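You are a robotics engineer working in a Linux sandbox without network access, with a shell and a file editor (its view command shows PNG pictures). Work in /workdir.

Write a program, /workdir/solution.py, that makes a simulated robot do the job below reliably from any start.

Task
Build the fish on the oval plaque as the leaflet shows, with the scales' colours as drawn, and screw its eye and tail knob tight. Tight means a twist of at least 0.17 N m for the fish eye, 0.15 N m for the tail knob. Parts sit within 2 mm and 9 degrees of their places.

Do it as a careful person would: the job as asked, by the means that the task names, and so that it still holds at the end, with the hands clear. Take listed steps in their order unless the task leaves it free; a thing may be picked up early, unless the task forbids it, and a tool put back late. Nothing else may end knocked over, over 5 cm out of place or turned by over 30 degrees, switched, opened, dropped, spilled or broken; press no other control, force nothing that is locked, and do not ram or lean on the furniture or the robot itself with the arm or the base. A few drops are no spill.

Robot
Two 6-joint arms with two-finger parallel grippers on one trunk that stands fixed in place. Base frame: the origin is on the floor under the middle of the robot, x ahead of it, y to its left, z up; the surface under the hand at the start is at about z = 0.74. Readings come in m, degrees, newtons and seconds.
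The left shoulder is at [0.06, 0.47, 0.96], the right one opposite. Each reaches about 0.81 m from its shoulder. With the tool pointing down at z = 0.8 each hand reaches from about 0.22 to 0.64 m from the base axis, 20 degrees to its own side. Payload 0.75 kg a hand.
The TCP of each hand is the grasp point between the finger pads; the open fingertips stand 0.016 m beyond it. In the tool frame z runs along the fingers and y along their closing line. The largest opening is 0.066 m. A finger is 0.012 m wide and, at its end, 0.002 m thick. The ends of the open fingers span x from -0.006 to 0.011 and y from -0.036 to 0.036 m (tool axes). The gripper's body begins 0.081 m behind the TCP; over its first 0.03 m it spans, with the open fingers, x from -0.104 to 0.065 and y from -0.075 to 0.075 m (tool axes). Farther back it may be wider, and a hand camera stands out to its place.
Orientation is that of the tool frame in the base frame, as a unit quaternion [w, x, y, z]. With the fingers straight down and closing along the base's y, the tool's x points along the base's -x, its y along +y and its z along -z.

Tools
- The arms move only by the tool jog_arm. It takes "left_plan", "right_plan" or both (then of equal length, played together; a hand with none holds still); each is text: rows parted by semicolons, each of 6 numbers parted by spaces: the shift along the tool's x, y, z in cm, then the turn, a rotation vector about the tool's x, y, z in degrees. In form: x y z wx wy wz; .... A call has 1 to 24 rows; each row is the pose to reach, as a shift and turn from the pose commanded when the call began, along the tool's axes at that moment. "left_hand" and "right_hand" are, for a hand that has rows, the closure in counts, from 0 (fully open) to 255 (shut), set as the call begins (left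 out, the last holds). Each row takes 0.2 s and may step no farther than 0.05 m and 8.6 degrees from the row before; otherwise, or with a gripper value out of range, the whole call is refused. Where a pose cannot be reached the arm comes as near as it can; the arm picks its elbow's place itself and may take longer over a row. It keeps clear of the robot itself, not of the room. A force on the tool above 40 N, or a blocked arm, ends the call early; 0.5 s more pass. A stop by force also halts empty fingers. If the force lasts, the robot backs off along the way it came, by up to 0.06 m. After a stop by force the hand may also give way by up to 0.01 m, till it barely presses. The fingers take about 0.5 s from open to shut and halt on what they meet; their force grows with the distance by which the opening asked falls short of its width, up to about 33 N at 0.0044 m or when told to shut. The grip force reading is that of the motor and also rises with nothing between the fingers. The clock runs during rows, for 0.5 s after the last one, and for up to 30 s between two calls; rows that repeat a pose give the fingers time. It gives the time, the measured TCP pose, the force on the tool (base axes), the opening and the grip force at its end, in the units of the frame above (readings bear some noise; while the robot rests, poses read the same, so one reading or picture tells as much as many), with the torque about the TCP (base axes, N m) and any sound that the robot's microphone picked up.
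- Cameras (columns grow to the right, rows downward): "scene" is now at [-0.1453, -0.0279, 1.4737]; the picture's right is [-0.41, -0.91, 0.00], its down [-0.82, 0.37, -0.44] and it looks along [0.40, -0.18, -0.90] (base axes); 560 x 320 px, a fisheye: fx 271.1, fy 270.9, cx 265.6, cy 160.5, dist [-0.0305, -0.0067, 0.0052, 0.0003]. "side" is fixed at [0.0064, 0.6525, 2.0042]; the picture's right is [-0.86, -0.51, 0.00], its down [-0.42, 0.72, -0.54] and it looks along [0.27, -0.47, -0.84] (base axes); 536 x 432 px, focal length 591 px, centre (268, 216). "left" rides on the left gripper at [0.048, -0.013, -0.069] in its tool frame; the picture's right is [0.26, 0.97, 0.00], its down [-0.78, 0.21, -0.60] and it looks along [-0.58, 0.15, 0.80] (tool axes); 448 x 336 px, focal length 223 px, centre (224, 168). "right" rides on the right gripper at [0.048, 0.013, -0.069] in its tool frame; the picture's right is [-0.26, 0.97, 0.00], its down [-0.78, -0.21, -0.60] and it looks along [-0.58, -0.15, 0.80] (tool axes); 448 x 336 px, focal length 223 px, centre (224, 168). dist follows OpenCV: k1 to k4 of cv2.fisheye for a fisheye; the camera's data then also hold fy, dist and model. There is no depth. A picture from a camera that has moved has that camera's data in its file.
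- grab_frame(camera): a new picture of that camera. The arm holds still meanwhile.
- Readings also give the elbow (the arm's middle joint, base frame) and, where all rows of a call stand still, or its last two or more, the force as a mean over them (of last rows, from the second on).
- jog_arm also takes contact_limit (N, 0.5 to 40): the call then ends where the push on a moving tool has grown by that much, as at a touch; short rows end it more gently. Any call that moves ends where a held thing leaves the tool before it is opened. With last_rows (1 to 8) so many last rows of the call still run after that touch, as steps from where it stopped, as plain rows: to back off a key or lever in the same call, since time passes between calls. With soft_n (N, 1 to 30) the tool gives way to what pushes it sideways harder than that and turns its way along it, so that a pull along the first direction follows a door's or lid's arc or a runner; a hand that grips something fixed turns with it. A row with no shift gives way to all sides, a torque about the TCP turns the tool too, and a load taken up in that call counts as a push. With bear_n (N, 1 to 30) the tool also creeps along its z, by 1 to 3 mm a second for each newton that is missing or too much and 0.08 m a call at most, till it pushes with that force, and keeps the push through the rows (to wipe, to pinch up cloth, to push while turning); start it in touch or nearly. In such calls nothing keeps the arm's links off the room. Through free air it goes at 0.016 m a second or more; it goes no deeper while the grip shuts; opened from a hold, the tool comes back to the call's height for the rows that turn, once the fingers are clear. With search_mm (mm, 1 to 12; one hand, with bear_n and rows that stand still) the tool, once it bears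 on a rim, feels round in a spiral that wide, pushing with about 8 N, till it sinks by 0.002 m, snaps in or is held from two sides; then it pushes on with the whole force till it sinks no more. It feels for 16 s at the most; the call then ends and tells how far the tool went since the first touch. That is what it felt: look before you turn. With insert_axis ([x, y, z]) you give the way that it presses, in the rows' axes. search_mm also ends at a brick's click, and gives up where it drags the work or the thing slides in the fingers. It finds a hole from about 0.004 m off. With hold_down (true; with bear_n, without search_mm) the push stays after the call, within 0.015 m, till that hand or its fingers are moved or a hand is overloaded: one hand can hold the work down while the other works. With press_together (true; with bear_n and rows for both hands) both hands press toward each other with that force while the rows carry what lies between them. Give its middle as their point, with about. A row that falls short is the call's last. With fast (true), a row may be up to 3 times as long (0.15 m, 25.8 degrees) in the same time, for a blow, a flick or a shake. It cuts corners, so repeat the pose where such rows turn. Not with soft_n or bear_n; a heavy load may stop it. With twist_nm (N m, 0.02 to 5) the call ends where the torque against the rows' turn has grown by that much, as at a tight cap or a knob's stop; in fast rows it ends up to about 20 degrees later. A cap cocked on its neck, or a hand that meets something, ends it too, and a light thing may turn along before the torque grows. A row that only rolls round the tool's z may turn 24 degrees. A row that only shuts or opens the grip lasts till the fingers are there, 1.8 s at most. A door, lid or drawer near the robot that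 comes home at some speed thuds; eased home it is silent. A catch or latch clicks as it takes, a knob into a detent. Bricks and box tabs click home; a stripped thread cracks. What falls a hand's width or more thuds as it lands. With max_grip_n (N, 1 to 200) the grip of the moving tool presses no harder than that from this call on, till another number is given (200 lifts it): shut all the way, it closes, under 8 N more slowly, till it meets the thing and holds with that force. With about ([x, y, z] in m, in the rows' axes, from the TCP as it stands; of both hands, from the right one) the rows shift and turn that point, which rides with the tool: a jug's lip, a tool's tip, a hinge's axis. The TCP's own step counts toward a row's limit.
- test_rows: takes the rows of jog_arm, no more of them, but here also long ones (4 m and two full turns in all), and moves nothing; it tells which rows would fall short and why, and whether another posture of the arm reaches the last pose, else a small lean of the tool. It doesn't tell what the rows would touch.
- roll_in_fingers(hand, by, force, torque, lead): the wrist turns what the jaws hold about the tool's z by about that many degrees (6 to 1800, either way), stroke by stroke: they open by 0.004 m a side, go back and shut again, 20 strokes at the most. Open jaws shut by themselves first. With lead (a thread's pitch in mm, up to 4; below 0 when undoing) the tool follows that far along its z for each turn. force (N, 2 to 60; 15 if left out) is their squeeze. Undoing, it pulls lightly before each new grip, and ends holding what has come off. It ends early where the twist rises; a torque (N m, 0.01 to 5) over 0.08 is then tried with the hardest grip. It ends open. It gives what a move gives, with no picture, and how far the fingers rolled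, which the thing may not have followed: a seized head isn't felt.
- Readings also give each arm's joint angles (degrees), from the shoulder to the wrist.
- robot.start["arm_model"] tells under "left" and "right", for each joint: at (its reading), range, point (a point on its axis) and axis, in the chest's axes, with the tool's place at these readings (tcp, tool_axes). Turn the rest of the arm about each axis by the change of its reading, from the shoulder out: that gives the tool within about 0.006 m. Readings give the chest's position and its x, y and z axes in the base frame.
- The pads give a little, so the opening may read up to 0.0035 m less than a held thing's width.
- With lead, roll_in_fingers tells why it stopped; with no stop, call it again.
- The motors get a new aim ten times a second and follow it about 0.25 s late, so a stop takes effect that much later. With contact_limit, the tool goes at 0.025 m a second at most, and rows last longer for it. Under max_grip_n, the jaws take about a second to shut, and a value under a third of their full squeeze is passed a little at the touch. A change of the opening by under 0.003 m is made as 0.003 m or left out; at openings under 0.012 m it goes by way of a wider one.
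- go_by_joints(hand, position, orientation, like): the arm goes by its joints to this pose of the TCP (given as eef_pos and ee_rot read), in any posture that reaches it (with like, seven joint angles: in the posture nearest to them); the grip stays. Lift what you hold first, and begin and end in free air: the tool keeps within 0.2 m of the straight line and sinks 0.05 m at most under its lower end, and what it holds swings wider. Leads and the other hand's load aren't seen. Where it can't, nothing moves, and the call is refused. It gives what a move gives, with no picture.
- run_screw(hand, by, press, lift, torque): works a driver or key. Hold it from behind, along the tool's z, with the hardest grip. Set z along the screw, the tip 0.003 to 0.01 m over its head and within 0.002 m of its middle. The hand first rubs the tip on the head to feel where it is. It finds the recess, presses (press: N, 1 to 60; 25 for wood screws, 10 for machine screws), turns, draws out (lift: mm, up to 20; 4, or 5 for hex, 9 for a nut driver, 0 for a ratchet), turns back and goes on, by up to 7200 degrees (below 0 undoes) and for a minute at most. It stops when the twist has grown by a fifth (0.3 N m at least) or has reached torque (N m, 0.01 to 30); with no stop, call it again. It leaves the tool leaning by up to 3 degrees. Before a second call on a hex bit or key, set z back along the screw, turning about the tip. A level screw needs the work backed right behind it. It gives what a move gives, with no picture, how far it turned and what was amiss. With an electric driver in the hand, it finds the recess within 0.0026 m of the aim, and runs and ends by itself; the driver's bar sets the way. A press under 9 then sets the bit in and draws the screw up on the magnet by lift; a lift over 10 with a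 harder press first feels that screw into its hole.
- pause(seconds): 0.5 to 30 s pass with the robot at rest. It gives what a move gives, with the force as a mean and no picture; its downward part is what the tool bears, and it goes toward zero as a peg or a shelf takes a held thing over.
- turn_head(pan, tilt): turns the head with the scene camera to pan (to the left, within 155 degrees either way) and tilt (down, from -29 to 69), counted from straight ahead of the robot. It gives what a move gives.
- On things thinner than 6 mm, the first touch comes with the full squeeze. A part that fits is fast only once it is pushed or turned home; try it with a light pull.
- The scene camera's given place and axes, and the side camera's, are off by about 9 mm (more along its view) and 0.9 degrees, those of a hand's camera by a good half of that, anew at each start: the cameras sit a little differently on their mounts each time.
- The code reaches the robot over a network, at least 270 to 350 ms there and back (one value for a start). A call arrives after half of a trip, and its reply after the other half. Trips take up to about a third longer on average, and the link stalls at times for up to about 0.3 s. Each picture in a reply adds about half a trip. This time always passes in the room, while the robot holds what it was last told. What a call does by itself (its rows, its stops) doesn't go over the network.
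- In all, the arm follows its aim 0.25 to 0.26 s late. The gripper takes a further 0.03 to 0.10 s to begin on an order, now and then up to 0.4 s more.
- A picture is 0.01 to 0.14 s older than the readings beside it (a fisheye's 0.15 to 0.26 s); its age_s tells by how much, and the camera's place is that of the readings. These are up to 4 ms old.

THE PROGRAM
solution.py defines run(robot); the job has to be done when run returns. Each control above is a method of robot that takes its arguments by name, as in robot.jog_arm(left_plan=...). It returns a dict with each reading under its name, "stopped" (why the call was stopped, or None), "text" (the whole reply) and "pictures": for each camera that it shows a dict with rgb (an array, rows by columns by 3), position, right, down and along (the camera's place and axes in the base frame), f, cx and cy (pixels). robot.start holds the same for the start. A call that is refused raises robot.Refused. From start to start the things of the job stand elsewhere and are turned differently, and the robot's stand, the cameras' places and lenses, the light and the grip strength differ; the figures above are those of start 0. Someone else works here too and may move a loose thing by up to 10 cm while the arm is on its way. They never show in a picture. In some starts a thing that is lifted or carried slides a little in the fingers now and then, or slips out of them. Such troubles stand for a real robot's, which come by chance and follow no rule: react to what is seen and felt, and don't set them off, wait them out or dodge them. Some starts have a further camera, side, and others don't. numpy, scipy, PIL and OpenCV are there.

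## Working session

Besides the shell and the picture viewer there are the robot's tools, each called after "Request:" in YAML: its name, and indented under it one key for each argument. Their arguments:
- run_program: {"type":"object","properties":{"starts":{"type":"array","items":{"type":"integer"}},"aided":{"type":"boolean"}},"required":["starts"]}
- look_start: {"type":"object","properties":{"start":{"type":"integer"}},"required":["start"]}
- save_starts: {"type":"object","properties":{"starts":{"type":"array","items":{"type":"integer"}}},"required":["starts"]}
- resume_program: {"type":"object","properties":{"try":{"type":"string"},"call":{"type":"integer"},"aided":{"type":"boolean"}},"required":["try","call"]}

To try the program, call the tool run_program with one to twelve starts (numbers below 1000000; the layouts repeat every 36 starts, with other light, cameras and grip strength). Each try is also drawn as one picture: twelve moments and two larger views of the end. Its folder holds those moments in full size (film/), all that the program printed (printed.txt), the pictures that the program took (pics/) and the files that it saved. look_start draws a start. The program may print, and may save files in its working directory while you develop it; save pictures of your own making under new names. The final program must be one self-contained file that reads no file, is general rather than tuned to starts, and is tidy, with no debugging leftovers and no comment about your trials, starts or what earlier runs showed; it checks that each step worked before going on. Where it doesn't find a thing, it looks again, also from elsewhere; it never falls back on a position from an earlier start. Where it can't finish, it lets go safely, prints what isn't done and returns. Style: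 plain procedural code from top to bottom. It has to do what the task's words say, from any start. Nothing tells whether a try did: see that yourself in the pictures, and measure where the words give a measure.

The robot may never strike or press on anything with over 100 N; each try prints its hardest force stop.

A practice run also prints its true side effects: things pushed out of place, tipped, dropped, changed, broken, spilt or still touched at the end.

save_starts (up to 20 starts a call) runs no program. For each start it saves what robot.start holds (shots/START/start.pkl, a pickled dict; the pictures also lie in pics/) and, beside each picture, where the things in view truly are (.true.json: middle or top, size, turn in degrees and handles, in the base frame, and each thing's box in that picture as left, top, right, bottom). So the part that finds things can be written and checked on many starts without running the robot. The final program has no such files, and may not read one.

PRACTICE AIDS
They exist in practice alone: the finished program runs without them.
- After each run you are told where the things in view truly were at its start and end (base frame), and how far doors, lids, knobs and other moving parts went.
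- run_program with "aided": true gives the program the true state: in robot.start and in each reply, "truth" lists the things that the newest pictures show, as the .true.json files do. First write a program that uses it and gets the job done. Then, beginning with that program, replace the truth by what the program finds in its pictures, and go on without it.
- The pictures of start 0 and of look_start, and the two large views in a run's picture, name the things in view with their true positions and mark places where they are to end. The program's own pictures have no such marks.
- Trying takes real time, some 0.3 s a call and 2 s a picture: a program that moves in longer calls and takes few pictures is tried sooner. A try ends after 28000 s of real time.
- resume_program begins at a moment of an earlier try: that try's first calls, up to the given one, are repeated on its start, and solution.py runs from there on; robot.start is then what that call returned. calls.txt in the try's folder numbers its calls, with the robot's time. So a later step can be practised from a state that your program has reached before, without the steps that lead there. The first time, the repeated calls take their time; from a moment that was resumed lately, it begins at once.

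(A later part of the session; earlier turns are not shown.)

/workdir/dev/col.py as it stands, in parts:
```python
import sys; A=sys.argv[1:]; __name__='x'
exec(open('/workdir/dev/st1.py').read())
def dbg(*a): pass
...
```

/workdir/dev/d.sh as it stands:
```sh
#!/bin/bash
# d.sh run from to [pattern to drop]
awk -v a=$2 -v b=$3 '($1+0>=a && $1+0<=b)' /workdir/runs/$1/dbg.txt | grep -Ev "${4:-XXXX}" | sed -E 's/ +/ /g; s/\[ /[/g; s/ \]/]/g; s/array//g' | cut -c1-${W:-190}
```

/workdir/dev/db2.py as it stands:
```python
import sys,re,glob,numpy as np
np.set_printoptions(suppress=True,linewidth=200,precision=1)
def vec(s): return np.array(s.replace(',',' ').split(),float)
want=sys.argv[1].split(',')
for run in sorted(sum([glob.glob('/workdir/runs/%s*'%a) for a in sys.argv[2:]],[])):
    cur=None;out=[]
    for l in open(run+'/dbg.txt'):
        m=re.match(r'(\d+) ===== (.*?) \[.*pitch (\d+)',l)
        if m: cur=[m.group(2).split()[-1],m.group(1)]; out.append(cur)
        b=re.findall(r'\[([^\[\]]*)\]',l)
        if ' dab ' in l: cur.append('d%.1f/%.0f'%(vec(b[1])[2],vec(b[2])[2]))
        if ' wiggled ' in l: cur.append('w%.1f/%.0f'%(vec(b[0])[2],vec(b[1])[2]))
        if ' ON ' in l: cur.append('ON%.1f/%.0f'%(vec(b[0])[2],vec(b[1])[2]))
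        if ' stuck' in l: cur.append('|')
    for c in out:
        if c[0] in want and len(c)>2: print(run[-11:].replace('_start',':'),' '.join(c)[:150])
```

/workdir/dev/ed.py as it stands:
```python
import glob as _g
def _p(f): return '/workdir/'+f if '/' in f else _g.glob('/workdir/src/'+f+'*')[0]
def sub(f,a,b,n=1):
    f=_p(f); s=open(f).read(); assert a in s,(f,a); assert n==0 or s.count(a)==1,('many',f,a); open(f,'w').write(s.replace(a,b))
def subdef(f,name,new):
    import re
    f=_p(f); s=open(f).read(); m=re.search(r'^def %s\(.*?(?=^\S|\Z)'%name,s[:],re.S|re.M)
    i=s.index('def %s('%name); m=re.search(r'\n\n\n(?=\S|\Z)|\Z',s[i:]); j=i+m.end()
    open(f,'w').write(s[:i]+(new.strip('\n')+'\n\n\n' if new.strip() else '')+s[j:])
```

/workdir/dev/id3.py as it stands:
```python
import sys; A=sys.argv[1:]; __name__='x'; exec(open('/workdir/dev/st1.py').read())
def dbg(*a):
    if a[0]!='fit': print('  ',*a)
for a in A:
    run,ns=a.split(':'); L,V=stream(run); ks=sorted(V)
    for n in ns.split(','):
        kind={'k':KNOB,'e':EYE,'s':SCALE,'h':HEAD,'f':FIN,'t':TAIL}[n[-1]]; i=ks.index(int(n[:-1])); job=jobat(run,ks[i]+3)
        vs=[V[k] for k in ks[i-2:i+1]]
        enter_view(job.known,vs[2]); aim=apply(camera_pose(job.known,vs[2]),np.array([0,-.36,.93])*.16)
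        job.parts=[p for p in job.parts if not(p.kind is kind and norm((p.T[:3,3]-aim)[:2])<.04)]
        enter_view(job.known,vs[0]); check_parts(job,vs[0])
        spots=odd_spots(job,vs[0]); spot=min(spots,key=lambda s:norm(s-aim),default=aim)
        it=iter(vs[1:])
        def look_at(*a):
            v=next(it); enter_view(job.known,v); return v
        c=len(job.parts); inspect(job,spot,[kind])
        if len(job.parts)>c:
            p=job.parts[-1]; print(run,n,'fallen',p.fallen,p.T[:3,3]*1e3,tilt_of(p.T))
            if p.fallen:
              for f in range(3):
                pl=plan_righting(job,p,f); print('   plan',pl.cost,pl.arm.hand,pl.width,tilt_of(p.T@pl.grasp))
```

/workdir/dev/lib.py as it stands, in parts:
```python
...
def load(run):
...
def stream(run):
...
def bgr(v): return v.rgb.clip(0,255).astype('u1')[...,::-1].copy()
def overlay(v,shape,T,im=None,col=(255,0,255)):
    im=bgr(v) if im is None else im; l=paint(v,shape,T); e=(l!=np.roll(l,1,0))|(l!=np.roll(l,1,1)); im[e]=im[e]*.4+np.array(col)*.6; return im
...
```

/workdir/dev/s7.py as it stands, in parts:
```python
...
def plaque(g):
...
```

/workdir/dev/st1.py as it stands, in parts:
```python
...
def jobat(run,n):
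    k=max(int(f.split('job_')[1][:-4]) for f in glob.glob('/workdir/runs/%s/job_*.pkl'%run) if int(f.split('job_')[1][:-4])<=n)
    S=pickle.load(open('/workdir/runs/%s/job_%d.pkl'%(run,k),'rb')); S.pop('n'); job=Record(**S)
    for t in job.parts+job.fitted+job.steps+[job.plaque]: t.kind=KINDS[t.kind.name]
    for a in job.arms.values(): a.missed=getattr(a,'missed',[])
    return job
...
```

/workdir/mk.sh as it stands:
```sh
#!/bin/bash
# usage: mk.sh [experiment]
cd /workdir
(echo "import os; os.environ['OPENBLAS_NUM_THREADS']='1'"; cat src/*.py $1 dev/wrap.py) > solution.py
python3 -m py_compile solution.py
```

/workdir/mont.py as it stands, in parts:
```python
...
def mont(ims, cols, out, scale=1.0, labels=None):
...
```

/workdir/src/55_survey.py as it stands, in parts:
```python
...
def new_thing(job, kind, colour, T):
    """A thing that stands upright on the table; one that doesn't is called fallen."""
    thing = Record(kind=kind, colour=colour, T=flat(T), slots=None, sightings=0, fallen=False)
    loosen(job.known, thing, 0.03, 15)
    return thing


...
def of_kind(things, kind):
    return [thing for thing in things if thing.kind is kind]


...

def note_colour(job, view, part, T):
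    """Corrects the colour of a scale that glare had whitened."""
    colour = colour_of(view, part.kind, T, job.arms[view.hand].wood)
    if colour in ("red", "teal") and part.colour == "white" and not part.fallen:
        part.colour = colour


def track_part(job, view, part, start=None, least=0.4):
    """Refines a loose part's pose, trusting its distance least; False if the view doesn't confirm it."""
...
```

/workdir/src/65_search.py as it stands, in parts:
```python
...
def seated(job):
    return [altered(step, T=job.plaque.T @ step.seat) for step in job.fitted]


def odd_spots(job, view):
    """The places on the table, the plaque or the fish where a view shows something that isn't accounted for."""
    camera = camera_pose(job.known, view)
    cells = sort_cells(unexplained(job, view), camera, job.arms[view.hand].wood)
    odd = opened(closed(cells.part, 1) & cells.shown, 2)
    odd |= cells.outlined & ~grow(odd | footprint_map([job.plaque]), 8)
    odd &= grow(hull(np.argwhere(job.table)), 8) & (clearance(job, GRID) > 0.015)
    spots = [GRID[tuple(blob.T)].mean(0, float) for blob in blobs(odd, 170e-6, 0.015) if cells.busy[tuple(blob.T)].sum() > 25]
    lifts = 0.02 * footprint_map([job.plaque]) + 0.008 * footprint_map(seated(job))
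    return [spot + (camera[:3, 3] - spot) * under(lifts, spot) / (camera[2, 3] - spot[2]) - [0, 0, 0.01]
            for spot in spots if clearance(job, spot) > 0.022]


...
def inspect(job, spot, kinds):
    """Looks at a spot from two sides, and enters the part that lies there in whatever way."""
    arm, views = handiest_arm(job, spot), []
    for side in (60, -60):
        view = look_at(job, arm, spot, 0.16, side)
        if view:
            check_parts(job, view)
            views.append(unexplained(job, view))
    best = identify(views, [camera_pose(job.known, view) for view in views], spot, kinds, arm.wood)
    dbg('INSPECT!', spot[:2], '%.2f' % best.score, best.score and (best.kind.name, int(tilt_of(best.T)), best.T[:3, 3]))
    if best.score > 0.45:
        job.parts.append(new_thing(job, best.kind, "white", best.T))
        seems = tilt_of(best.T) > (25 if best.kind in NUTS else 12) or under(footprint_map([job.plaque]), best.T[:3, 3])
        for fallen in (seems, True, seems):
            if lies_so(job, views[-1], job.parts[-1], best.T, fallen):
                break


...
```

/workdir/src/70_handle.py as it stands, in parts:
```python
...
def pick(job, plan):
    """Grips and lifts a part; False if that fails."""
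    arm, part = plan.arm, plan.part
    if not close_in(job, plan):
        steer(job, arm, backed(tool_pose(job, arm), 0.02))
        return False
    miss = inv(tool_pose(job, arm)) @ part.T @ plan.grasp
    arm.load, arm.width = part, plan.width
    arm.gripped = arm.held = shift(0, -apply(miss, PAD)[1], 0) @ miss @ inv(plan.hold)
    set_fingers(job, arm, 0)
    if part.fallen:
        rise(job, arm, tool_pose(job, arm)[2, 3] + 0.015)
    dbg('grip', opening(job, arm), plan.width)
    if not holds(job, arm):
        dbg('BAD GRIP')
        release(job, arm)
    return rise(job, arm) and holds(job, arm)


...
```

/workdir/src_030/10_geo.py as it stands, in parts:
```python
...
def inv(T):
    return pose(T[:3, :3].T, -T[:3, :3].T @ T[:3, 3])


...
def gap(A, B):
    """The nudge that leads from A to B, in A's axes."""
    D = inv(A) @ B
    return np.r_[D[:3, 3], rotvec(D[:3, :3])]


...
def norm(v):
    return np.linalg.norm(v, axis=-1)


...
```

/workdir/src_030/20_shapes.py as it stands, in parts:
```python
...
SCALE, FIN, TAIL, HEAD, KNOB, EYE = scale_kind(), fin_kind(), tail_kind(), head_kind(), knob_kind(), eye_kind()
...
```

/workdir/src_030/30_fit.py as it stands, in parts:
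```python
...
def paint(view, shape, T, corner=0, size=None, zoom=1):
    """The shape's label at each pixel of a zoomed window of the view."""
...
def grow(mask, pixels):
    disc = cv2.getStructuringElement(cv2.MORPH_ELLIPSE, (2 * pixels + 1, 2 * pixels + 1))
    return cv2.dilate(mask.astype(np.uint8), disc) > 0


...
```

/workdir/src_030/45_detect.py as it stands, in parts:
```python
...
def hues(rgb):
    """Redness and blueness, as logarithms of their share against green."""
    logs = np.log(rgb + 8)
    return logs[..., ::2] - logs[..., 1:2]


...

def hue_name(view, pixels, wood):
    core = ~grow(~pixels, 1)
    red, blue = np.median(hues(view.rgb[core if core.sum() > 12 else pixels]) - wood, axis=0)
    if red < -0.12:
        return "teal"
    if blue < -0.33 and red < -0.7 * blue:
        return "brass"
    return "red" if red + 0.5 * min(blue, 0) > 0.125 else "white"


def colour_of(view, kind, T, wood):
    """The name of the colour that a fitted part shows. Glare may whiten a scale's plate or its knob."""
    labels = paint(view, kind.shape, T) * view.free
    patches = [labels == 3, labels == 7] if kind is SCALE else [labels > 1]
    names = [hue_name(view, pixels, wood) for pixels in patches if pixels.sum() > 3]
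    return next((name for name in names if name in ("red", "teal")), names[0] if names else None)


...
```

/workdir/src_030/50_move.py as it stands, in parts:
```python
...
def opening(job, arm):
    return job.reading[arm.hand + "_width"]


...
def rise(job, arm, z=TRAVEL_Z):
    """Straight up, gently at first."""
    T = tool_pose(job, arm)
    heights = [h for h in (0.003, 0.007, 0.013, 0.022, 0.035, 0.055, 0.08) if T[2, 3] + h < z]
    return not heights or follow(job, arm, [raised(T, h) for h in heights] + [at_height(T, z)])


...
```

View /workdir/v/a.png

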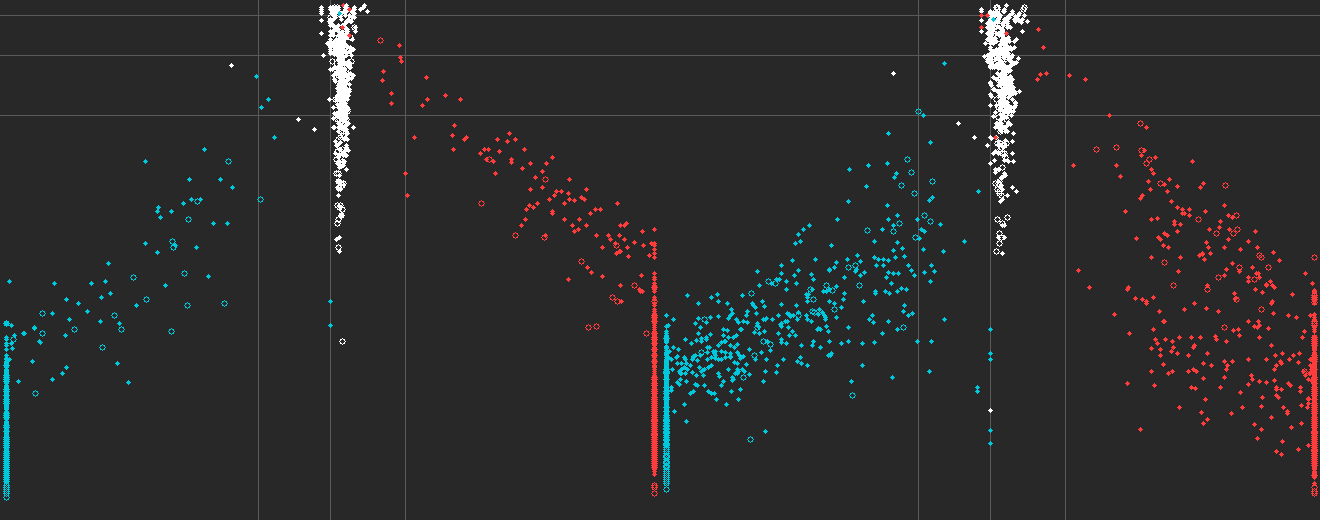

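```bash
cd /workdir && cat > dev/col3.py <<'E'
import pickle,numpy as np,collections
np.set_printoptions(suppress=True,precision=2,linewidth=200)
D=sum([pickle.load(open('/workdir/cache/col%d.p'%i,'rb')) for i in (0,1)],[])
def name(p):
    R,G,B,red,blue,n=p
    if red<-.12 and R<248: return 'teal'
    if blue<-.33 and red<-.7*blue: return 'brass'
    return 'red' if red+.5*min(blue,0)>.125 and G<248 else 'white'
C=collections.Counter()
for run,k,s,c,d,w,P,sv in D:
    N=[name(p) for p in P if not np.isnan(p[0])]; v=next((n for n in N if n in('red','teal')),N[0]); glare=P[0,:3].max()>235
    C[c,v,bool(glare) if v=='white' else '']+=1
    if c!=v and not(v=='white' and glare): print(run,k,c,v,'%.2f'%d,P[0],P[1])
print(sorted(C.items(),key=str))
E
python3 dev/col3.py; grep -n "colour" src/45_detect.py | cut -c1-150
```

```text
031_start90 44 teal white 0.48 [107.   142.   121.     0.01  -0.11  49.  ] [117.5  113.    78.     0.08  -0.46  20.  ]
031_start85 40 teal white 0.49 [ 96.5  112.5   95.     0.01  -0.08  56.  ] [88.   95.   62.   -0.02 -0.37 18.  ]
[(('red', 'red', ''), 946), (('red', 'white', True), 2), (('teal', 'teal', ''), 793), (('teal', 'white', False), 2), (('teal', 'white', True), 1), (('white', 'white', False), 245), (('white', 'white', True), 294)]
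167:def colour_of(view, kind, T, wood):
168:    """The name of the colour that a fitted part shows. Glare may whiten a scale's plate or its knob."""
204:    coloured = opened(closed(cells.part & ~skip, 2) & cells.shown, 1)
205:    for blob in [*blobs(coloured, 180e-6, 0.012), *blobs(cells.outlined & ~grow(skip, 4), 180e-6, 0.012)]:
219:                    fit.kind, fit.colour = kind, colour_of(view, kind, fit.T, wood)
220:                    if fit.score > LEAST_SCORES[kind.name].get(fit.colour, 1):
```

```bash
cd /workdir && cat > /tmp/e.py <<'E'
exec(open('/workdir/dev/ed.py').read())
subdef('45','hue_name','''def hue_name(view, pixels, wood):
    """The colour of these pixels against the table's. An overexposed channel doesn't count as a weak one."""
    core = ~grow(~pixels, 1)
    samples = view.rgb[core if core.sum() > 12 else pixels]
    (red, blue), clipped = np.median(hues(samples) - wood, axis=0), np.median(samples, axis=0) > 247
    if red < -0.12 and not clipped[0]:
        return "teal"
    if blue < -0.33 and red < -0.7 * blue:
        return "brass"
    return "red" if red + 0.5 * min(blue, 0) > 0.125 and not clipped[1] else "white"
''')
subdef('55','note_colour','''def note_colour(job, view, part, T):
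    """Counts a picture's vote on a scale's colour. White counts less, and not at all in glare."""
    colour = colour_of(view, part.kind, T, job.arms[view.hand].wood)
    if part.kind is SCALE and colour in part.votes and not part.fallen:
        glare = np.percentile(view.rgb.max(2)[paint(view, SCALE.shape, T) > 0], 70) > 235
        part.votes[colour] += 1 if colour != "white" else 0 if glare else 0.4
        part.colour = max(part.votes, key=part.votes.get)
''')
sub('55','''slots=None, sightings=0, fallen=False)''','''slots=None, sightings=0, fallen=False,
                   votes={"white": 0, "red": 0, "teal": 0})''')
E
python3 /tmp/e.py; grep -v " fit \|sighted\| aim \| dab \|grip\| ON \| 0.00 0" runs/031_start83/dbg.txt | cut -c1-130 | sed -n 31,75p
```

```text
310 INSPECT! [ 0.45 -0.17] 0.36 ('scale', 162, array([ 0.45, -0.19,  0.77]))
357 INSPECT! [ 0.47 -0.16] 0.64 ('scale', 75, array([ 0.48, -0.16,  0.79]))
357 ===== white scale [ 0.48 -0.16] right 3.2 pitch 58 False t 843.2
359 MOVED
366 INSPECT! [ 0.44 -0.19] 0.32 ('scale', 39, array([ 0.46, -0.18,  0.81]))
373 INSPECT! [ 0.46 -0.22] 0.33 ('scale', 14, array([ 0.47, -0.22,  0.78]))
375 SEARCH white scale
397 INSPECT! [ 0.38 -0.22] 0.01 ('scale', 176, array([ 0.38, -0.22,  0.79]))
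411 GONE! teal scale [0.33 0.02]
413 INSPECT! [ 0.31 -0.17] 0.30 ('scale', 161, array([ 0.32, -0.18,  0.78]))
492 INSPECT! [0.41 0.49] 0.01 ('scale', 137, array([0.4 , 0.48, 0.76]))
515 SEARCH white scale
525 INSPECT! [ 0.43 -0.18] 0.17 ('scale', 175, array([ 0.45, -0.19,  0.77]))
534 INSPECT! [0.42 0.03] 0.70 ('scale', 1, array([0.42, 0.03, 0.74]))
534 ===== white scale [0.42 0.03] left 2.8 pitch 0 [0.33 0.02] t 1553.8
547 set down [ 0.44 -0.65  4.15 -0.3   0.2  -0.17] [-2.0, 3.6, 11.3]
551 ===== white scale [0.33 0.02] right 1.0 pitch 0 False t 1597.4
574 RESULT white scale [-0.3   0.31  0.19] tilt 1.6 yaw -0.2 None
574 ===== teal scale [0.31 0.22] left 5.0 pitch 0 [0.33 0.02] t 1641.5
588 set down [-1.48 -0.23  2.33 -0.28  0.4   0.23] [-0.2, 0.0, 7.0]
592 ===== teal scale [0.33 0.02] right 0.0 pitch 0 False t 1680.0
620 RESULT teal scale [-0.77  0.04 -2.67] tilt 0.8 yaw 0.5 None
620 ===== red scale [0.52 0.19] left 5.1 pitch 0 [0.33 0.02] t 1729.4
633 set down [-0.93  0.63  2.48  0.25  0.3  -0.02] [-6.0, 9.8, 7.9]
637 ===== red scale [0.33 0.02] right 0.0 pitch 0 False t 1763.2
663 RESULT red scale [-1.09  0.07 -1.29] tilt 1.8 yaw 0.0 None
663 ===== red scale [0.44 0.29] left 5.1 pitch 0 [0.33 0.02] t 1814.5
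677 set down [-0.83  0.23  3.02  0.15  0.24 -0.23] [0.7, -1.5, 10.0]
681 ===== red scale [0.33 0.02] right 0.0 pitch 0 False t 1853.2
705 RESULT red scale [ 0.2  -0.36  2.68] tilt 0.4 yaw -0.3 None
705 ===== teal scale [0.51 0.1 ] left 5.7 pitch 8 [0.33 0.02] t 1902.0
720 set down [-0.87  1.26  1.84  0.32  0.19 -0.27] [0.0, -0.8, 10.1]
724 ===== teal scale [0.33 0.02] right 0.1 pitch 0 False t 1938.7
747 RESULT teal scale [-0.03 -0.4  -2.07] tilt 3.4 yaw -0.1 None
747 ===== red scale [0.63 0.3 ] left 6.3 pitch 8 [0.33 0.02] t 1983.5
760 set down [-1.18  0.99  2.73  0.01  0.02 -0.03] [-0.8, 0.3, 7.0]
764 ===== red scale [0.33 0.02] right 0.0 pitch 0 False t 2017.7
788 RESULT red scale [-2.42 -0.33 -3.73] tilt 6.6 yaw -0.7 None
788 SEARCH white scale
809 INSPECT! [ 0.32 -0.24] 0.62 ('scale', 0, array([ 0.32, -0.24,  0.75]))
809 ===== white scale [ 0.32 -0.24] right 6.8 pitch 8 False t 2129.7
819 REST! [ 0.45 -0.42] tilt 0 fall 0
823 set down [ 0.6   1.   -2.15 -0.08 -0.13  0.19] [-5.3, -1.3, 2.5]
835 INSPECT! [ 0.45 -0.41] 0.80 ('scale', 0, array([ 0.45, -0.42,  0.73]))
835 SEARCH white scale
```

```bash
cd /workdir && grep "track_plaque\|track_work\|pose_on" runs/031_start83/dbg.txt | awk '($1>=352&&$1<=357)||($1>=784&&$1<=809)' | cut -c1-110; cat > dev/t83.py <<'E'
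__name__='x'
exec(open('/workdir/dev/st1.py').read())
def dbg(*a): pass
run='031_start83'; L,V=stream(run); ks=sorted(V); ims=[];lab=[]
for n in (357,809):
    i=ks.index(n); job=jobat(run,n)
    for k in ks[i-2:i+1]:
        v=V[k]; T=inv(v.C)@job.plaque.T; im=bgr(v)
        for p in job.fitted: im=overlay(v,p.kind.shape,T@p.seat,im,(0,255,0))
        overlay(v,SCALE.shape,inv(v.C)@job.parts[-1].T,im)
        ims.append(im); lab.append(str(k)+v.hand)
mont(ims,3,'/workdir/v/a.png',1,lab)
E
python3 dev/t83.py
```

```text
357   fit track_plaque 357 plaque 0.80 strain 1.7 x [-0.68  2.42 -1.03  0.21  0.07  0.43]
357   fit track_work 357 fin 0.88 strain 7.1 x [ 0.63  0.84  0.79 -1.94  0.13  0.24]
357   fit track_work 357 scale 0.73 strain 2.6 x [ 0.52 -0.18 -0.23  0.18  1.23 -0.51]
784   fit track_plaque 784 plaque 0.85 strain 1.1 x [ 0.1   0.14  0.19  0.    0.11 -0.13]
784   fit track_work 784 scale 0.92 strain 2.0 x [ 0.27 -0.32 -0.48  0.4  -0.92  0.4 ]
784   fit track_work 784 scale 0.74 strain 2.1 x [ 0.37 -0.07  0.17  0.03  1.22 -0.55]
788   fit track_plaque 788 plaque 0.65 strain 0.4 x [-0.02  0.21  0.25 -0.03  0.02  0.  ]
788   fit track_work 788 scale 0.80 strain 2.0 x [ 0.31 -0.42 -0.53  0.72 -0.5   0.42]
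788   fit track_work 788 tail 0.41 strain 0.6 x [ 0.25 -0.11 -0.55  0.03 -0.13 -0.02]
788   fit pose_on_seat 788 scale 0.73 strain 7.3 x [-0.43  1.07 -3.59  3.84 -5.42 -0.74]
791   fit track_plaque 791 plaque 0.49 strain 0.5 x [-1.2   0.68  0.    0.03  0.21  0.06]
791   fit track_work 791 tail 0.85 strain 2.2 x [0.58 0.32 0.78 0.25 0.58 0.03]
791   fit track_work 791 scale 0.72 strain 0.6 x [-0.03  0.12 -0.09  0.25  0.54  0.9 ]
799   fit track_plaque 799 plaque 0.50 strain 0.7 x [-2.38  0.16  0.19  0.02  0.22  0.03]
799   fit track_work 799 tail 0.46 strain 0.6 x [-0.11 -0.48  0.32  0.63  0.2  -0.17]
799   fit track_work 799 scale 0.67 strain 0.7 x [-0.45  0.21 -0.36 -0.27  0.27 -0.26]
804   fit track_plaque 804 plaque 0.20 strain 0.4 x [-1.16 -0.13  0.28  0.06  0.04  0.19]
804   fit track_work 804 fin 0.69 strain 7.7 x [ 3.62 -0.45  1.48 -1.81  0.37 -0.9 ]
804   fit track_work 804 scale 0.58 strain 0.9 x [-0.18  0.72  0.47 -0.11  0.32  0.58]
807   fit track_plaque 807 plaque 0.63 strain 0.6 x [ 0.47  0.85  0.1  -0.01 -0.15 -0.04]
807   fit track_work 807 scale 0.83 strain 4.1 x [ 0.09  0.52 -1.46  0.23  0.44  0.17]
807   fit track_work 807 scale 0.73 strain 0.7 x [ 0.16 -0.3  -0.18  0.38  0.39 -0.23]
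809   fit track_plaque 809 plaque 0.41 strain 10.2 x [-1.32 -2.45  1.34 -0.25 -0.17  0.79]
809   fit track_work 809 tail 0.26 strain 5.6 x [ 0.35  1.94  0.48 -0.76 -0.2  -0.94]
809   fit track_work 809 scale 0.43 strain 8.9 x [-0.19  1.42  0.52 -1.29  0.14  2.64]
```

View /workdir/v/a.png

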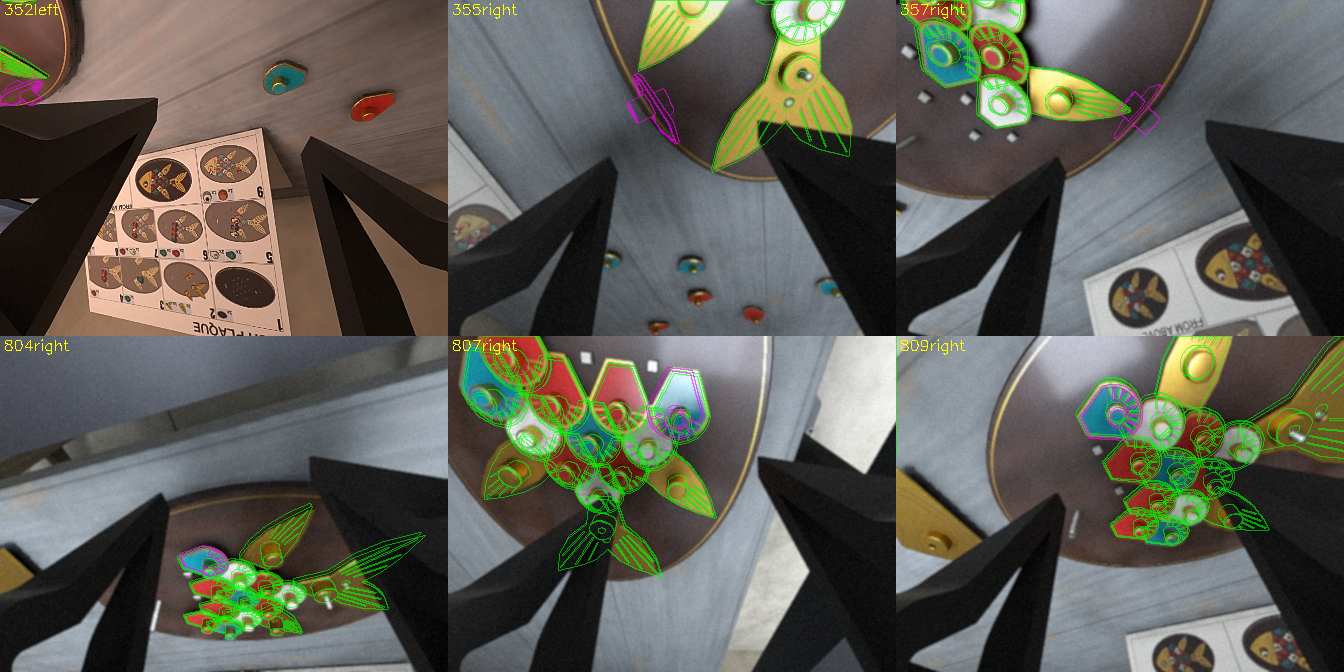

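```bash
cd /workdir && cat > /tmp/e.py <<'E'
exec(open('/workdir/dev/ed.py').read())
sub('65','''    if best.score > 0.45:
''','''    if best.score > 0.45 and not is_fitted(job, best.kind, best.T):
''')
sub('65','''def odd_spots(job, view):''','''def is_fitted(job, kind, T):
    """Whether what shows at T is one of the parts on their seats."""
    return any(norm(gap(part.T, T) * [1, 1, 0.4, 0.025, 0.025, 0.025]) < 0.012 for part in of_kind(seated(job), kind))


def odd_spots(job, view):''')
sub('70','''    if part.fallen:
        rise(job, arm, tool_pose''','''    if part.fallen and opening(job, arm) > plan.width:
        rise(job, arm, tool_pose''')
sub('dev/st1.py','''    for a in job.arms.values()''','''    for t in job.parts: t.votes=getattr(t,'votes',dict(white=0,red=0,teal=0))
    for a in job.arms.values()''')
E
python3 /tmp/e.py; python3 dev/id3.py 031_start83:809s,534s 2>&1 | cut -c1-160 | tail; cat dev/sv.py | head -30; for s in 80 81 82 84 85 86 87 88 89 90 91; do echo $s $(grep -h "INSPECT\|REST!\|DROPPED\|NOT SEATED\|BAD GRIP\|UNFIT\|SEARCH\|NOT SEEN\|MOVED\|LINE UP\|GONE\|FOUND\|STOPPED" runs/031_start$s/dbg.txt | grep -v "twist\|torque" | awk '{print $1":"$2,$3,($2=="FOUND"?$4:"")}' | sed 's/ \[[-0-9. ].*//' | tr '\n' ' ' | cut -c1-400); done; grep -h "slid on" runs/031*/dbg.txt | wc -l;  python3 dev/db2.py head 031
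```

```text
   INSPECT! [ 0.34 -0.19] 0.38 ('scale', 53, array([ 0.32, -0.18,  0.81]))
   INSPECT! [0.42 0.03] 0.70 ('scale', 0, array([0.42, 0.03, 0.74]))
031_start83 534s fallen False [416.87  27.41 740.06] 0.2787588451930706
exec(open('/workdir/dev/lib.py').read())
from collections import Counter
def dbg(*a): pass
def first_views(run,n=20):
    f=open('/workdir/runs/'+run+'/log.bin','rb'); V=[]; truth={}
    while len(V)<n:
        try: e=pickle.load(f)
        except EOFError: break
        if e['what']=='view':
            v=Record(**e['view']); v.rgb=v.rgb.astype('f4'); V.append(v)
        if e['what']=='call':
            for t in e['r'].get('truth') or []: truth[(t['name'],round(t['centre'][0],2),round(t['centre'][1],2))]=t
    return V,list(truth.values())
def replay(run,verbose=False):
    V,truth=first_views(run); it=iter(V); G=globals()
    job=Record(robot=None,reading={h+'_width':.066 for h in HANDS},known=new_filter(),arms={},plaque=None,parts=[],fitted=[],steps=leaflet_steps(),lost={},table=np.zeros(GRID.shape[:2],bool),paper=np.zeros(GRID.shape[:2],bool),leaflet=np.full(len(GRID_Y),np.inf))
    for h in HANDS:
        m=[v.mount for v in V if v.hand==h][0]
        job.arms[h]=Record(hand=h,command=np.eye(4),stated_mount=m,mount=m,wood=None,load=None)
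    def look(job,arm):
        v=next(it); v.mount=arm.mount; v.free=~finger_mask(v,arm.mount); enter_view(job.known,v); return v
    G['look']=look; G['swing']=lambda *a:True; G['spot_efforts']=lambda j:None
    try: ok=survey(job)
    except StopIteration: ok=False
    job.V=V; job.truth=truth; job.ok=ok
    return job
def report(run,job):
    if not job.ok: print(run,'NO PLAQUE'); return
    want=Counter(name_of(s) for s in leaflet_steps()); have=Counter(name_of(p) for p in job.parts)
    t=[t for t in job.truth if 'plaque' in t['name']]
80 44:FOUND 19 []
81 44:FOUND 19 [] 251:BAD GRIP 263:INSPECT!
82 44:FOUND 19 []
84 44:FOUND 19 [] 196:STOPPED jog_arm 198:DROPPED red 209:INSPECT! 290:STOPPED jog_arm 292:DROPPED teal 302:INSPECT!
85 44:FOUND 17 ['red 392:BAD GRIP 403:INSPECT! 410:INSPECT! 734:SEARCH eye 745:INSPECT! 753:INSPECT!
86 44:FOUND 19 [] 229:NOT SEEN 241:INSPECT! 356:NOT SEEN 365:INSPECT!
87 44:FOUND 19 [] 116:REST! 131:INSPECT! 320:NOT SEEN 328:INSPECT! 591:STOPPED jog_arm 593:DROPPED red 603:INSPECT!
88 44:FOUND 19 []
89 44:FOUND 19 [] 262:STOPPED jog_arm 264:DROPPED teal 274:INSPECT!
90 44:FOUND 19 [] 214:NOT SEEN 224:INSPECT!
91 44:FOUND 19 [] 230:STOPPED jog_arm 232:DROPPED teal 242:INSPECT!
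23
031:80 head 625 d26.5/1 ON7.3/0 d0.1/8 ON0.2/8
031:81 head 545 d26.7/1 ON8.4/0 d-0.1/2 ON-0.1/2
031:82 head 652 d26.9/1 ON9.2/1 d0.2/5 ON0.1/5
031:84 head 694 d25.7/0 ON9.4/0 d0.5/3 ON0.7/3
031:85 head 608 d26.3/0 ON8.1/2 d-1.8/3 ON-1.7/3
031:86 head 685 d29.0/7 ON8.2/1 d-1.4/2 ON-1.6/2
031:87 head 725 d25.4/0 ON7.9/-0 d0.3/5 ON0.4/5
031:88 head 521 d26.5/1 ON7.6/1 d0.2/6 ON0.0/6
031:89 head 594 d26.1/0 ON7.0/0 d-0.0/7 ON-0.1/7
031:90 head 522 d26.7/1 ON9.0/-0 d0.2/4 ON-0.1/4
031:91 head 565 d26.3/0 ON9.0/0 d0.3/5 ON0.1/5
```

```bash
cd /workdir && cat > /tmp/t.py <<'E'
__name__='x'
exec(open('/workdir/dev/st1.py').read())
job=jobat('031_start83',809); p=job.parts[-1]; print(is_fitted(job,SCALE,p.T), min(norm(gap(s.T,p.T)*[1,1,.4,.025,.025,.025]) for s in of_kind(seated(job),SCALE)))
E
python3 /tmp/t.py; W=130 dev/d.sh 031_start87 95 120 ' fit '; echo; W=130 dev/d.sh 031_start81 243 263 ' fit '; echo; W=130 dev/d.sh 031_start85 384 410 ' fit '; W=130 dev/d.sh 031_start85 734 753 ' fit '
```

```text
True 0.004717337100900719
95 dab [0.25 -1.75] 0 [1.02 -0.5 3.62 0.03 -0.15 0.06] [-0.8, -0.5, 7.4]
96 wiggled [1.27 -0.54 3.23 -0.13 -0.25 0.04] [-5.4, -3.9, 9.2]
96 stuck
98 aim [-1.17 1.15 20.09 -0.14 -0.4 0.39] held [1.59 0.23 21.19]
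100 aim [-2.08 3.83 8.67 0.61 0.49 -0.38] held [2.78 0.46 22.38]
101 dab [-1.5 1.25] 0 [0.06 1.05 3.54 -0.05 -0.26 -0.22] [1.5, 1.7, 6.6]
102 wiggled [0.27 1.07 3.08 -0.09 -0.45 -0.34] [-3.3, -1.9, 7.3]
102 stuck
104 aim [-3.02 -1.36 19.19 -0.65 -0.03 0.55] held [1.57 0.1 21.43]
106 aim [-2.13 1.17 8.58 1.29 0.24 -0.28] held [2.88 0.54 22.39]
107 dab [-1.75 -1.] 0 [0.17 0.96 3.82 0. -0.41 0.21] [-0.2, 0.3, 6.8]
108 wiggled [0.26 0.95 3.36 -0.05 -0.64 0.13] [-1.8, -0.4, 6.2]
108 stuck
110 aim [0.28 1.86 18.83 -1.74 -0.78 0.34] held [2.89 0.67 21.68]
112 aim [-0.22 2.82 8.48 1. -0.08 -0.04] held [2.95 0.78 21.68]
113 dab [2. 1.75] 0 [0.77 1.45 3.99 0.03 0.07 -0.01] [-9.1, -8.1, 10.1]
114 wiggled [1. 1.5 3.86 -0.06 0.16 0.07] [-9.1, -7.7, 10.1]
114 stuck
116 SLID [0.52 1.1 -0.82 2.99 0.05 -0.68]
116 REST! [0.53 -0.36] tilt 0 fall 0
119 set down [1.68 -0.96 2.31 0.06 -0.33 0.07] [-3.7, -0.7, 7.2]

243 RESULT teal scale [-0.41 0.18 -2.09] tilt 1.1 yaw 2.0 None
243 ===== white scale [0.25 0.08] right 3.1 pitch 0 False t 462.3
246 sighted [3.3 0.68 1.89 -0.07 0.05 0.13] tool off [-0.69 -3.13 -34.94 -0.42 -0.06 -0.17]
248 sighted [3.87 0.09 0.11 0.05 0.14 0.06] tool off [-0.26 -2.59 -20.65 -0.08 -0.08 -0.17]
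250 sighted [3.96 -0.15 0.93 0.19 0.06 -0.93] tool off [-0.62 -0.05 0.86 0.27 -0.45 -0.92]
251 grip 0.0213 0.0116
251 BAD GRIP
263 INSPECT! [0.25 0.07] 0.70 ('scale', 0, ([0.25, 0.07, 0.74]))
263 ===== white scale [0.25 0.07] right 2.7 pitch 0 False t 506.2

385 sighted [3.73 5.75 0.5 -0.12 0.04 -0.14] tool off [-1.62 -7.04 -39.02 0.08 -0.06 -0.33]
387 sighted [3.75 6.24 1.19 -0.11 0.11 0.51] tool off [-0.2 -0.32 -15.4 0.16 -0.28 0.56]
389 sighted [4.89 5.68 -1.18 -0.06 -0.09 0.26] tool off [2.35 0.34 -2.91 0.28 0.29 0.18]
391 sighted [5.04 5.58 -1.52 -0.09 -0.18 -0.07] tool off [1.14 -0.26 -0.12 0.49 0.06 -0.23]
392 grip 0.0217 0.0116
392 BAD GRIP
403 INSPECT! [0.24 0.13] 0.85 ('scale', 0, ([0.24, 0.13, 0.74]))
410 INSPECT! [0.28 -0.03] 0.84 ('scale', 1, ([0.28, -0.03, 0.74]))
410 ===== red scale [0.28 -0.03] right 0.7 pitch 0 False t 778.1
734 SEARCH eye
745 INSPECT! [0.31 -0.93] 0.00 0
753 INSPECT! [0.21 -0.7] 0.84 ('eye', 4, ([0.21, -0.71, 0.73]))
753 ===== eye [0.21 -0.7] right 7.3 pitch 16 [0.31 -0.54] t 1461.5
```

```bash
cd /workdir && W=130 dev/d.sh 031_start87 44 66 'genexpr|fit_loose'; echo; W=130 dev/d.sh 031_start87 131 160 ' fit '; python3 dev/db2.py fin 030 031 | awk 'NF>6' | cut -c1-120
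```

```text
44 fit lock_plaque 36 [] 0.93 strain 0.0 x [0.05 -0.03 0.61 0.04 -0.38 -0.03]
44 fit lock_plaque 36 plaque 0.71 strain 0.0 x [0.01 -0. 0.57 0.15 -0.18 0.06]
44 fit lock_plaque 38 [] 0.92 strain 0.2 x [0.17 0.25 0.77 1.08 -0.77 -0.01]
44 fit lock_plaque 38 plaque 0.76 strain 0.3 x [0.14 0.47 0.04 1.49 -0.69 -0.01]
44 fit lock_plaque 40 [] 0.93 strain 0.0 x [0.13 0.17 0.67 -0.16 0.04 0.05]
44 fit lock_plaque 40 plaque 0.76 strain 0.1 x [0.17 0.47 1.04 0.63 0.21 -0.06]
44 fit lock_plaque 42 [] 0.95 strain 0.0 x [-0.06 -0.18 0.78 0.25 0.3 0.03]
44 fit lock_plaque 42 plaque 0.76 strain 0.0 x [-0.04 -0.16 0.43 0.39 0.25 0.01]
44 fit lock_plaque 44 [] 0.93 strain 0.1 x [0.54 -0.2 1.38 0.38 -0.01 0.14]
44 fit lock_plaque 44 plaque 0.80 strain 0.2 x [0.47 -0.03 1.57 0.95 0.18 0.08]
44 fit track_plaque 38 plaque 0.77 strain 2.9 x [0.01 -0.01 1.31 -2.13 -3.27 0.01]
44 fit track_plaque 42 plaque 0.76 strain 1.5 x [-0.45 -0.42 1.57 0.16 -0.12 -0.06]
44 fit track_plaque 40 plaque 0.77 strain 0.5 x [0.07 0.92 0.06 0.31 0.03 -0.02]
44 fit track_plaque 36 plaque 0.70 strain 0.7 x [-0.39 -1.18 0.02 -0.24 0.19 0.]
44 fit track_plaque 44 plaque 0.74 strain 1.5 x [0.89 0.29 -0.02 0.12 -0.36 0.11]
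44 FOUND 19 []
44 ===== fin [0.68 -0.41] right 3.6 pitch 16 False t 52.9
46 sighted [-0.87 3.35 1.15 -0.29 0.08 0.03] tool off [-2.38 -2.27 -36.9 -0.26 0.48 0.17]
48 sighted [-0.67 4.93 1.46 -0.52 -0.04 -0.41] tool off [1.8 0.32 -12.81 -0.65 1.12 -0.41]
50 sighted [-0.75 5.69 0.53 -0.7 0.01 -0.67] tool off [0.66 0.01 -0.78 -0.67 0.75 0.09]
51 grip 0.015 0.0148
54 fit measure_load 54 fin 0.55 strain 7.5 x [0.14 -1.69 0.97 -2.5 0.12 0.86]
54 fit measure_load 54 fin 0.67 strain 5.0 x [0.61 -1.3 4.23 -13.18 -4.49 2.9]
54 SLID [0.61 -1.3 4.23 -13.18 -4.49 2.9]
54 fit track_plaque 54 plaque 0.85 strain 3.9 x [-0.82 -0.95 0.31 -0.36 -0.17 -0.19]
56 fit measure_load 56 fin 0.68 strain 0.5 x [0.23 0.05 0.02 0.35 -0.53 0.18]
56 fit measure_load 56 fin 0.73 strain 3.4 x [0.53 0.85 2.7 -0.04 0.12 -0.48]
56 fit track_plaque 56 plaque 0.88 strain 0.6 x [0.73 -0.1 -0.13 -0.12 -0.18 0.06]
56 aim [-0.42 0.73 18.46 0.38 -0.52 0.15] held [2.23 0.01 21.5]
58 fit measure_load 58 fin 0.71 strain 1.3 x [0.25 0.19 0.73 -0.31 -0.25 0.04]
58 fit measure_load 58 fin 0.75 strain 2.8 x [0.51 0.81 2.61 0.15 -0.31 -0.41]
58 fit track_plaque 58 plaque 0.89 strain 0.2 x [-0.15 0.06 0.11 -0.02 0.02 -0.06]
58 aim [0.75 -0.48 11.67 -0.61 -0.12 -0.28] held [2.34 0.13 20.79]
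59 dab [0. 0.] 0 [1.69 -0.7 10.28 -0.04 -0.45 -0.27] [-3.3, -3.5, 16.0]
60 wiggled [0.41 1.11 4.62 0.01 -0.29 0.16] [-2.7, -2.0, 11.2]
60 stuck
62 fit measure_load 62 fin 0.86 strain 2.9 x [0.68 -0.66 -0.37 1. -0.86 -1.39]
62 fit measure_load 62 fin 0.86 strain 0.5 x [0.72 -0.66 -0.2 0.6 -0.69 -1.49]
62 fit track_plaque 62 plaque 0.87 strain 1.5 x [-0.2 0.03 -0.19 0.08 0.17 0.01]
62 aim [0.26 0.42 17.04 1.47 -0.64 -1.26] held [1.41 0.07 21.92]
64 fit measure_load 64 fin 0.85 strain 2.6 x [0.68 -0.71 -0.46 0.97 -0.19 -1.66]
64 fit measure_load 64 fin 0.85 strain 2.1 x [0.15 -1.36 -3.57 3.81 2.47 -1.97]
64 fit track_plaque 64 plaque 0.90 strain 0.8 x [0.18 -0.29 0.18 -0.1 -0.1 -0.01]
64 aim [-0.7 0.01 8.5 -0.02 0.81 -0.4] held [1.37 0.04 22.01]
65 dab [-0.25 0.] 0 [0.39 -0.19 3.75 -0.07 -0.04 0.1] [-1.5, -1.9, 6.9]
66 wiggled [0.74 -0.14 3.4 -0.06 -0.24 0.21] [-3.4, -2.6, 8.6]
66 stuck

131 INSPECT! [0.54 -0.36] 0.86 ('fin', 0, ([0.53, -0.36, 0.74]))
131 ===== fin [0.53 -0.36] right -0.6 pitch 0 False t 251.2
134 sighted [-0.3 -0.45 0.19 -0.05 0.04 0.03] tool off [-0.03 1.67 -39.21 0.03 0.02 -0.18]
136 sighted [-0.22 -0.31 0.35 -0.1 0.03 0.05] tool off [0.02 0.99 -15.03 -0.22 -0.04 -0.19]
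138 sighted [-0.25 -0.15 0.09 -0.1 0.08 0.1] tool off [-0.17 0.64 -0.34 -0.17 -0.15 0.13]
139 grip 0.015 0.0148
144 aim [0.01 -0.16 17.73 -0.84 0.17 -0.36] held [3.69 -0.07 23.45]
146 aim [0.38 -0.6 8.98 0.27 -0.43 -0.2] held [3.47 -0.1 23.76]
147 dab [0. 0.] 0 [0.34 -0.38 1.09 0.01 -0.11 0.1] [0.0, 1.3, 2.9]
149 ON fin [-0.05 -0.14 0.79 1.42 -0.11 0.24] [-3.0, -2.4, 7.2]
153 RESULT fin [-0.78 -0.16 0.98] tilt 2.0 yaw 0.3 None
153 ===== fin [0.73 -0.48] right 5.9 pitch 24 False t 307.5
156 sighted [-2.76 -0.67 0.82 -0.13 -0.08 -0.1] tool off [-1.42 -2.92 -38.63 -0.16 0.18 0.06]
158 sighted [-2.56 -0.24 0.43 -0.12 -0.12 -0.2] tool off [-0.51 -0.84 -18.03 -0.27 0. 0.14]
160 sighted [-2.8 -0.38 0.11 -0.05 -0.12 -0.37] tool off [-1.08 -0.49 -1.3 0.07 0.05 -0.19]
030:77 fin 67 d3.7/11 w3.4/11 | d4.3/12 w3.9/12 | d0.6/4 ON-0.1/6
031:81 fin 44 d4.9/16 w3.7/11 | d1.2/4 ON0.3/9
031:83 fin 44 d5.0/10 w4.6/11 | d4.3/10 w1.0/5 ON0.9/8
031:84 fin 44 d5.7/10 w5.7/8 | d1.2/3 ON0.8/4
031:87 fin 44 d10.3/16 w4.6/11 | d3.8/7 w3.4/9 | d7.3/14 w3.6/8 | d3.3/7 w2.8/6 | d3.9/7 w3.1/9 | d5.2/8 w4.9/9 | d3.6/7
031:88 fin 44 d6.9/15 w6.2/15 | d2.6/4 w1.4/7 ON-0.1/7
031:91 fin 44 d5.6/14 w5.6/12 | d2.4/8 w2.2/11 ON1.9/13
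```

```bash
cd /workdir && ./mk.sh && python3 -m py_compile solution.py
```

```text
(no output)
```

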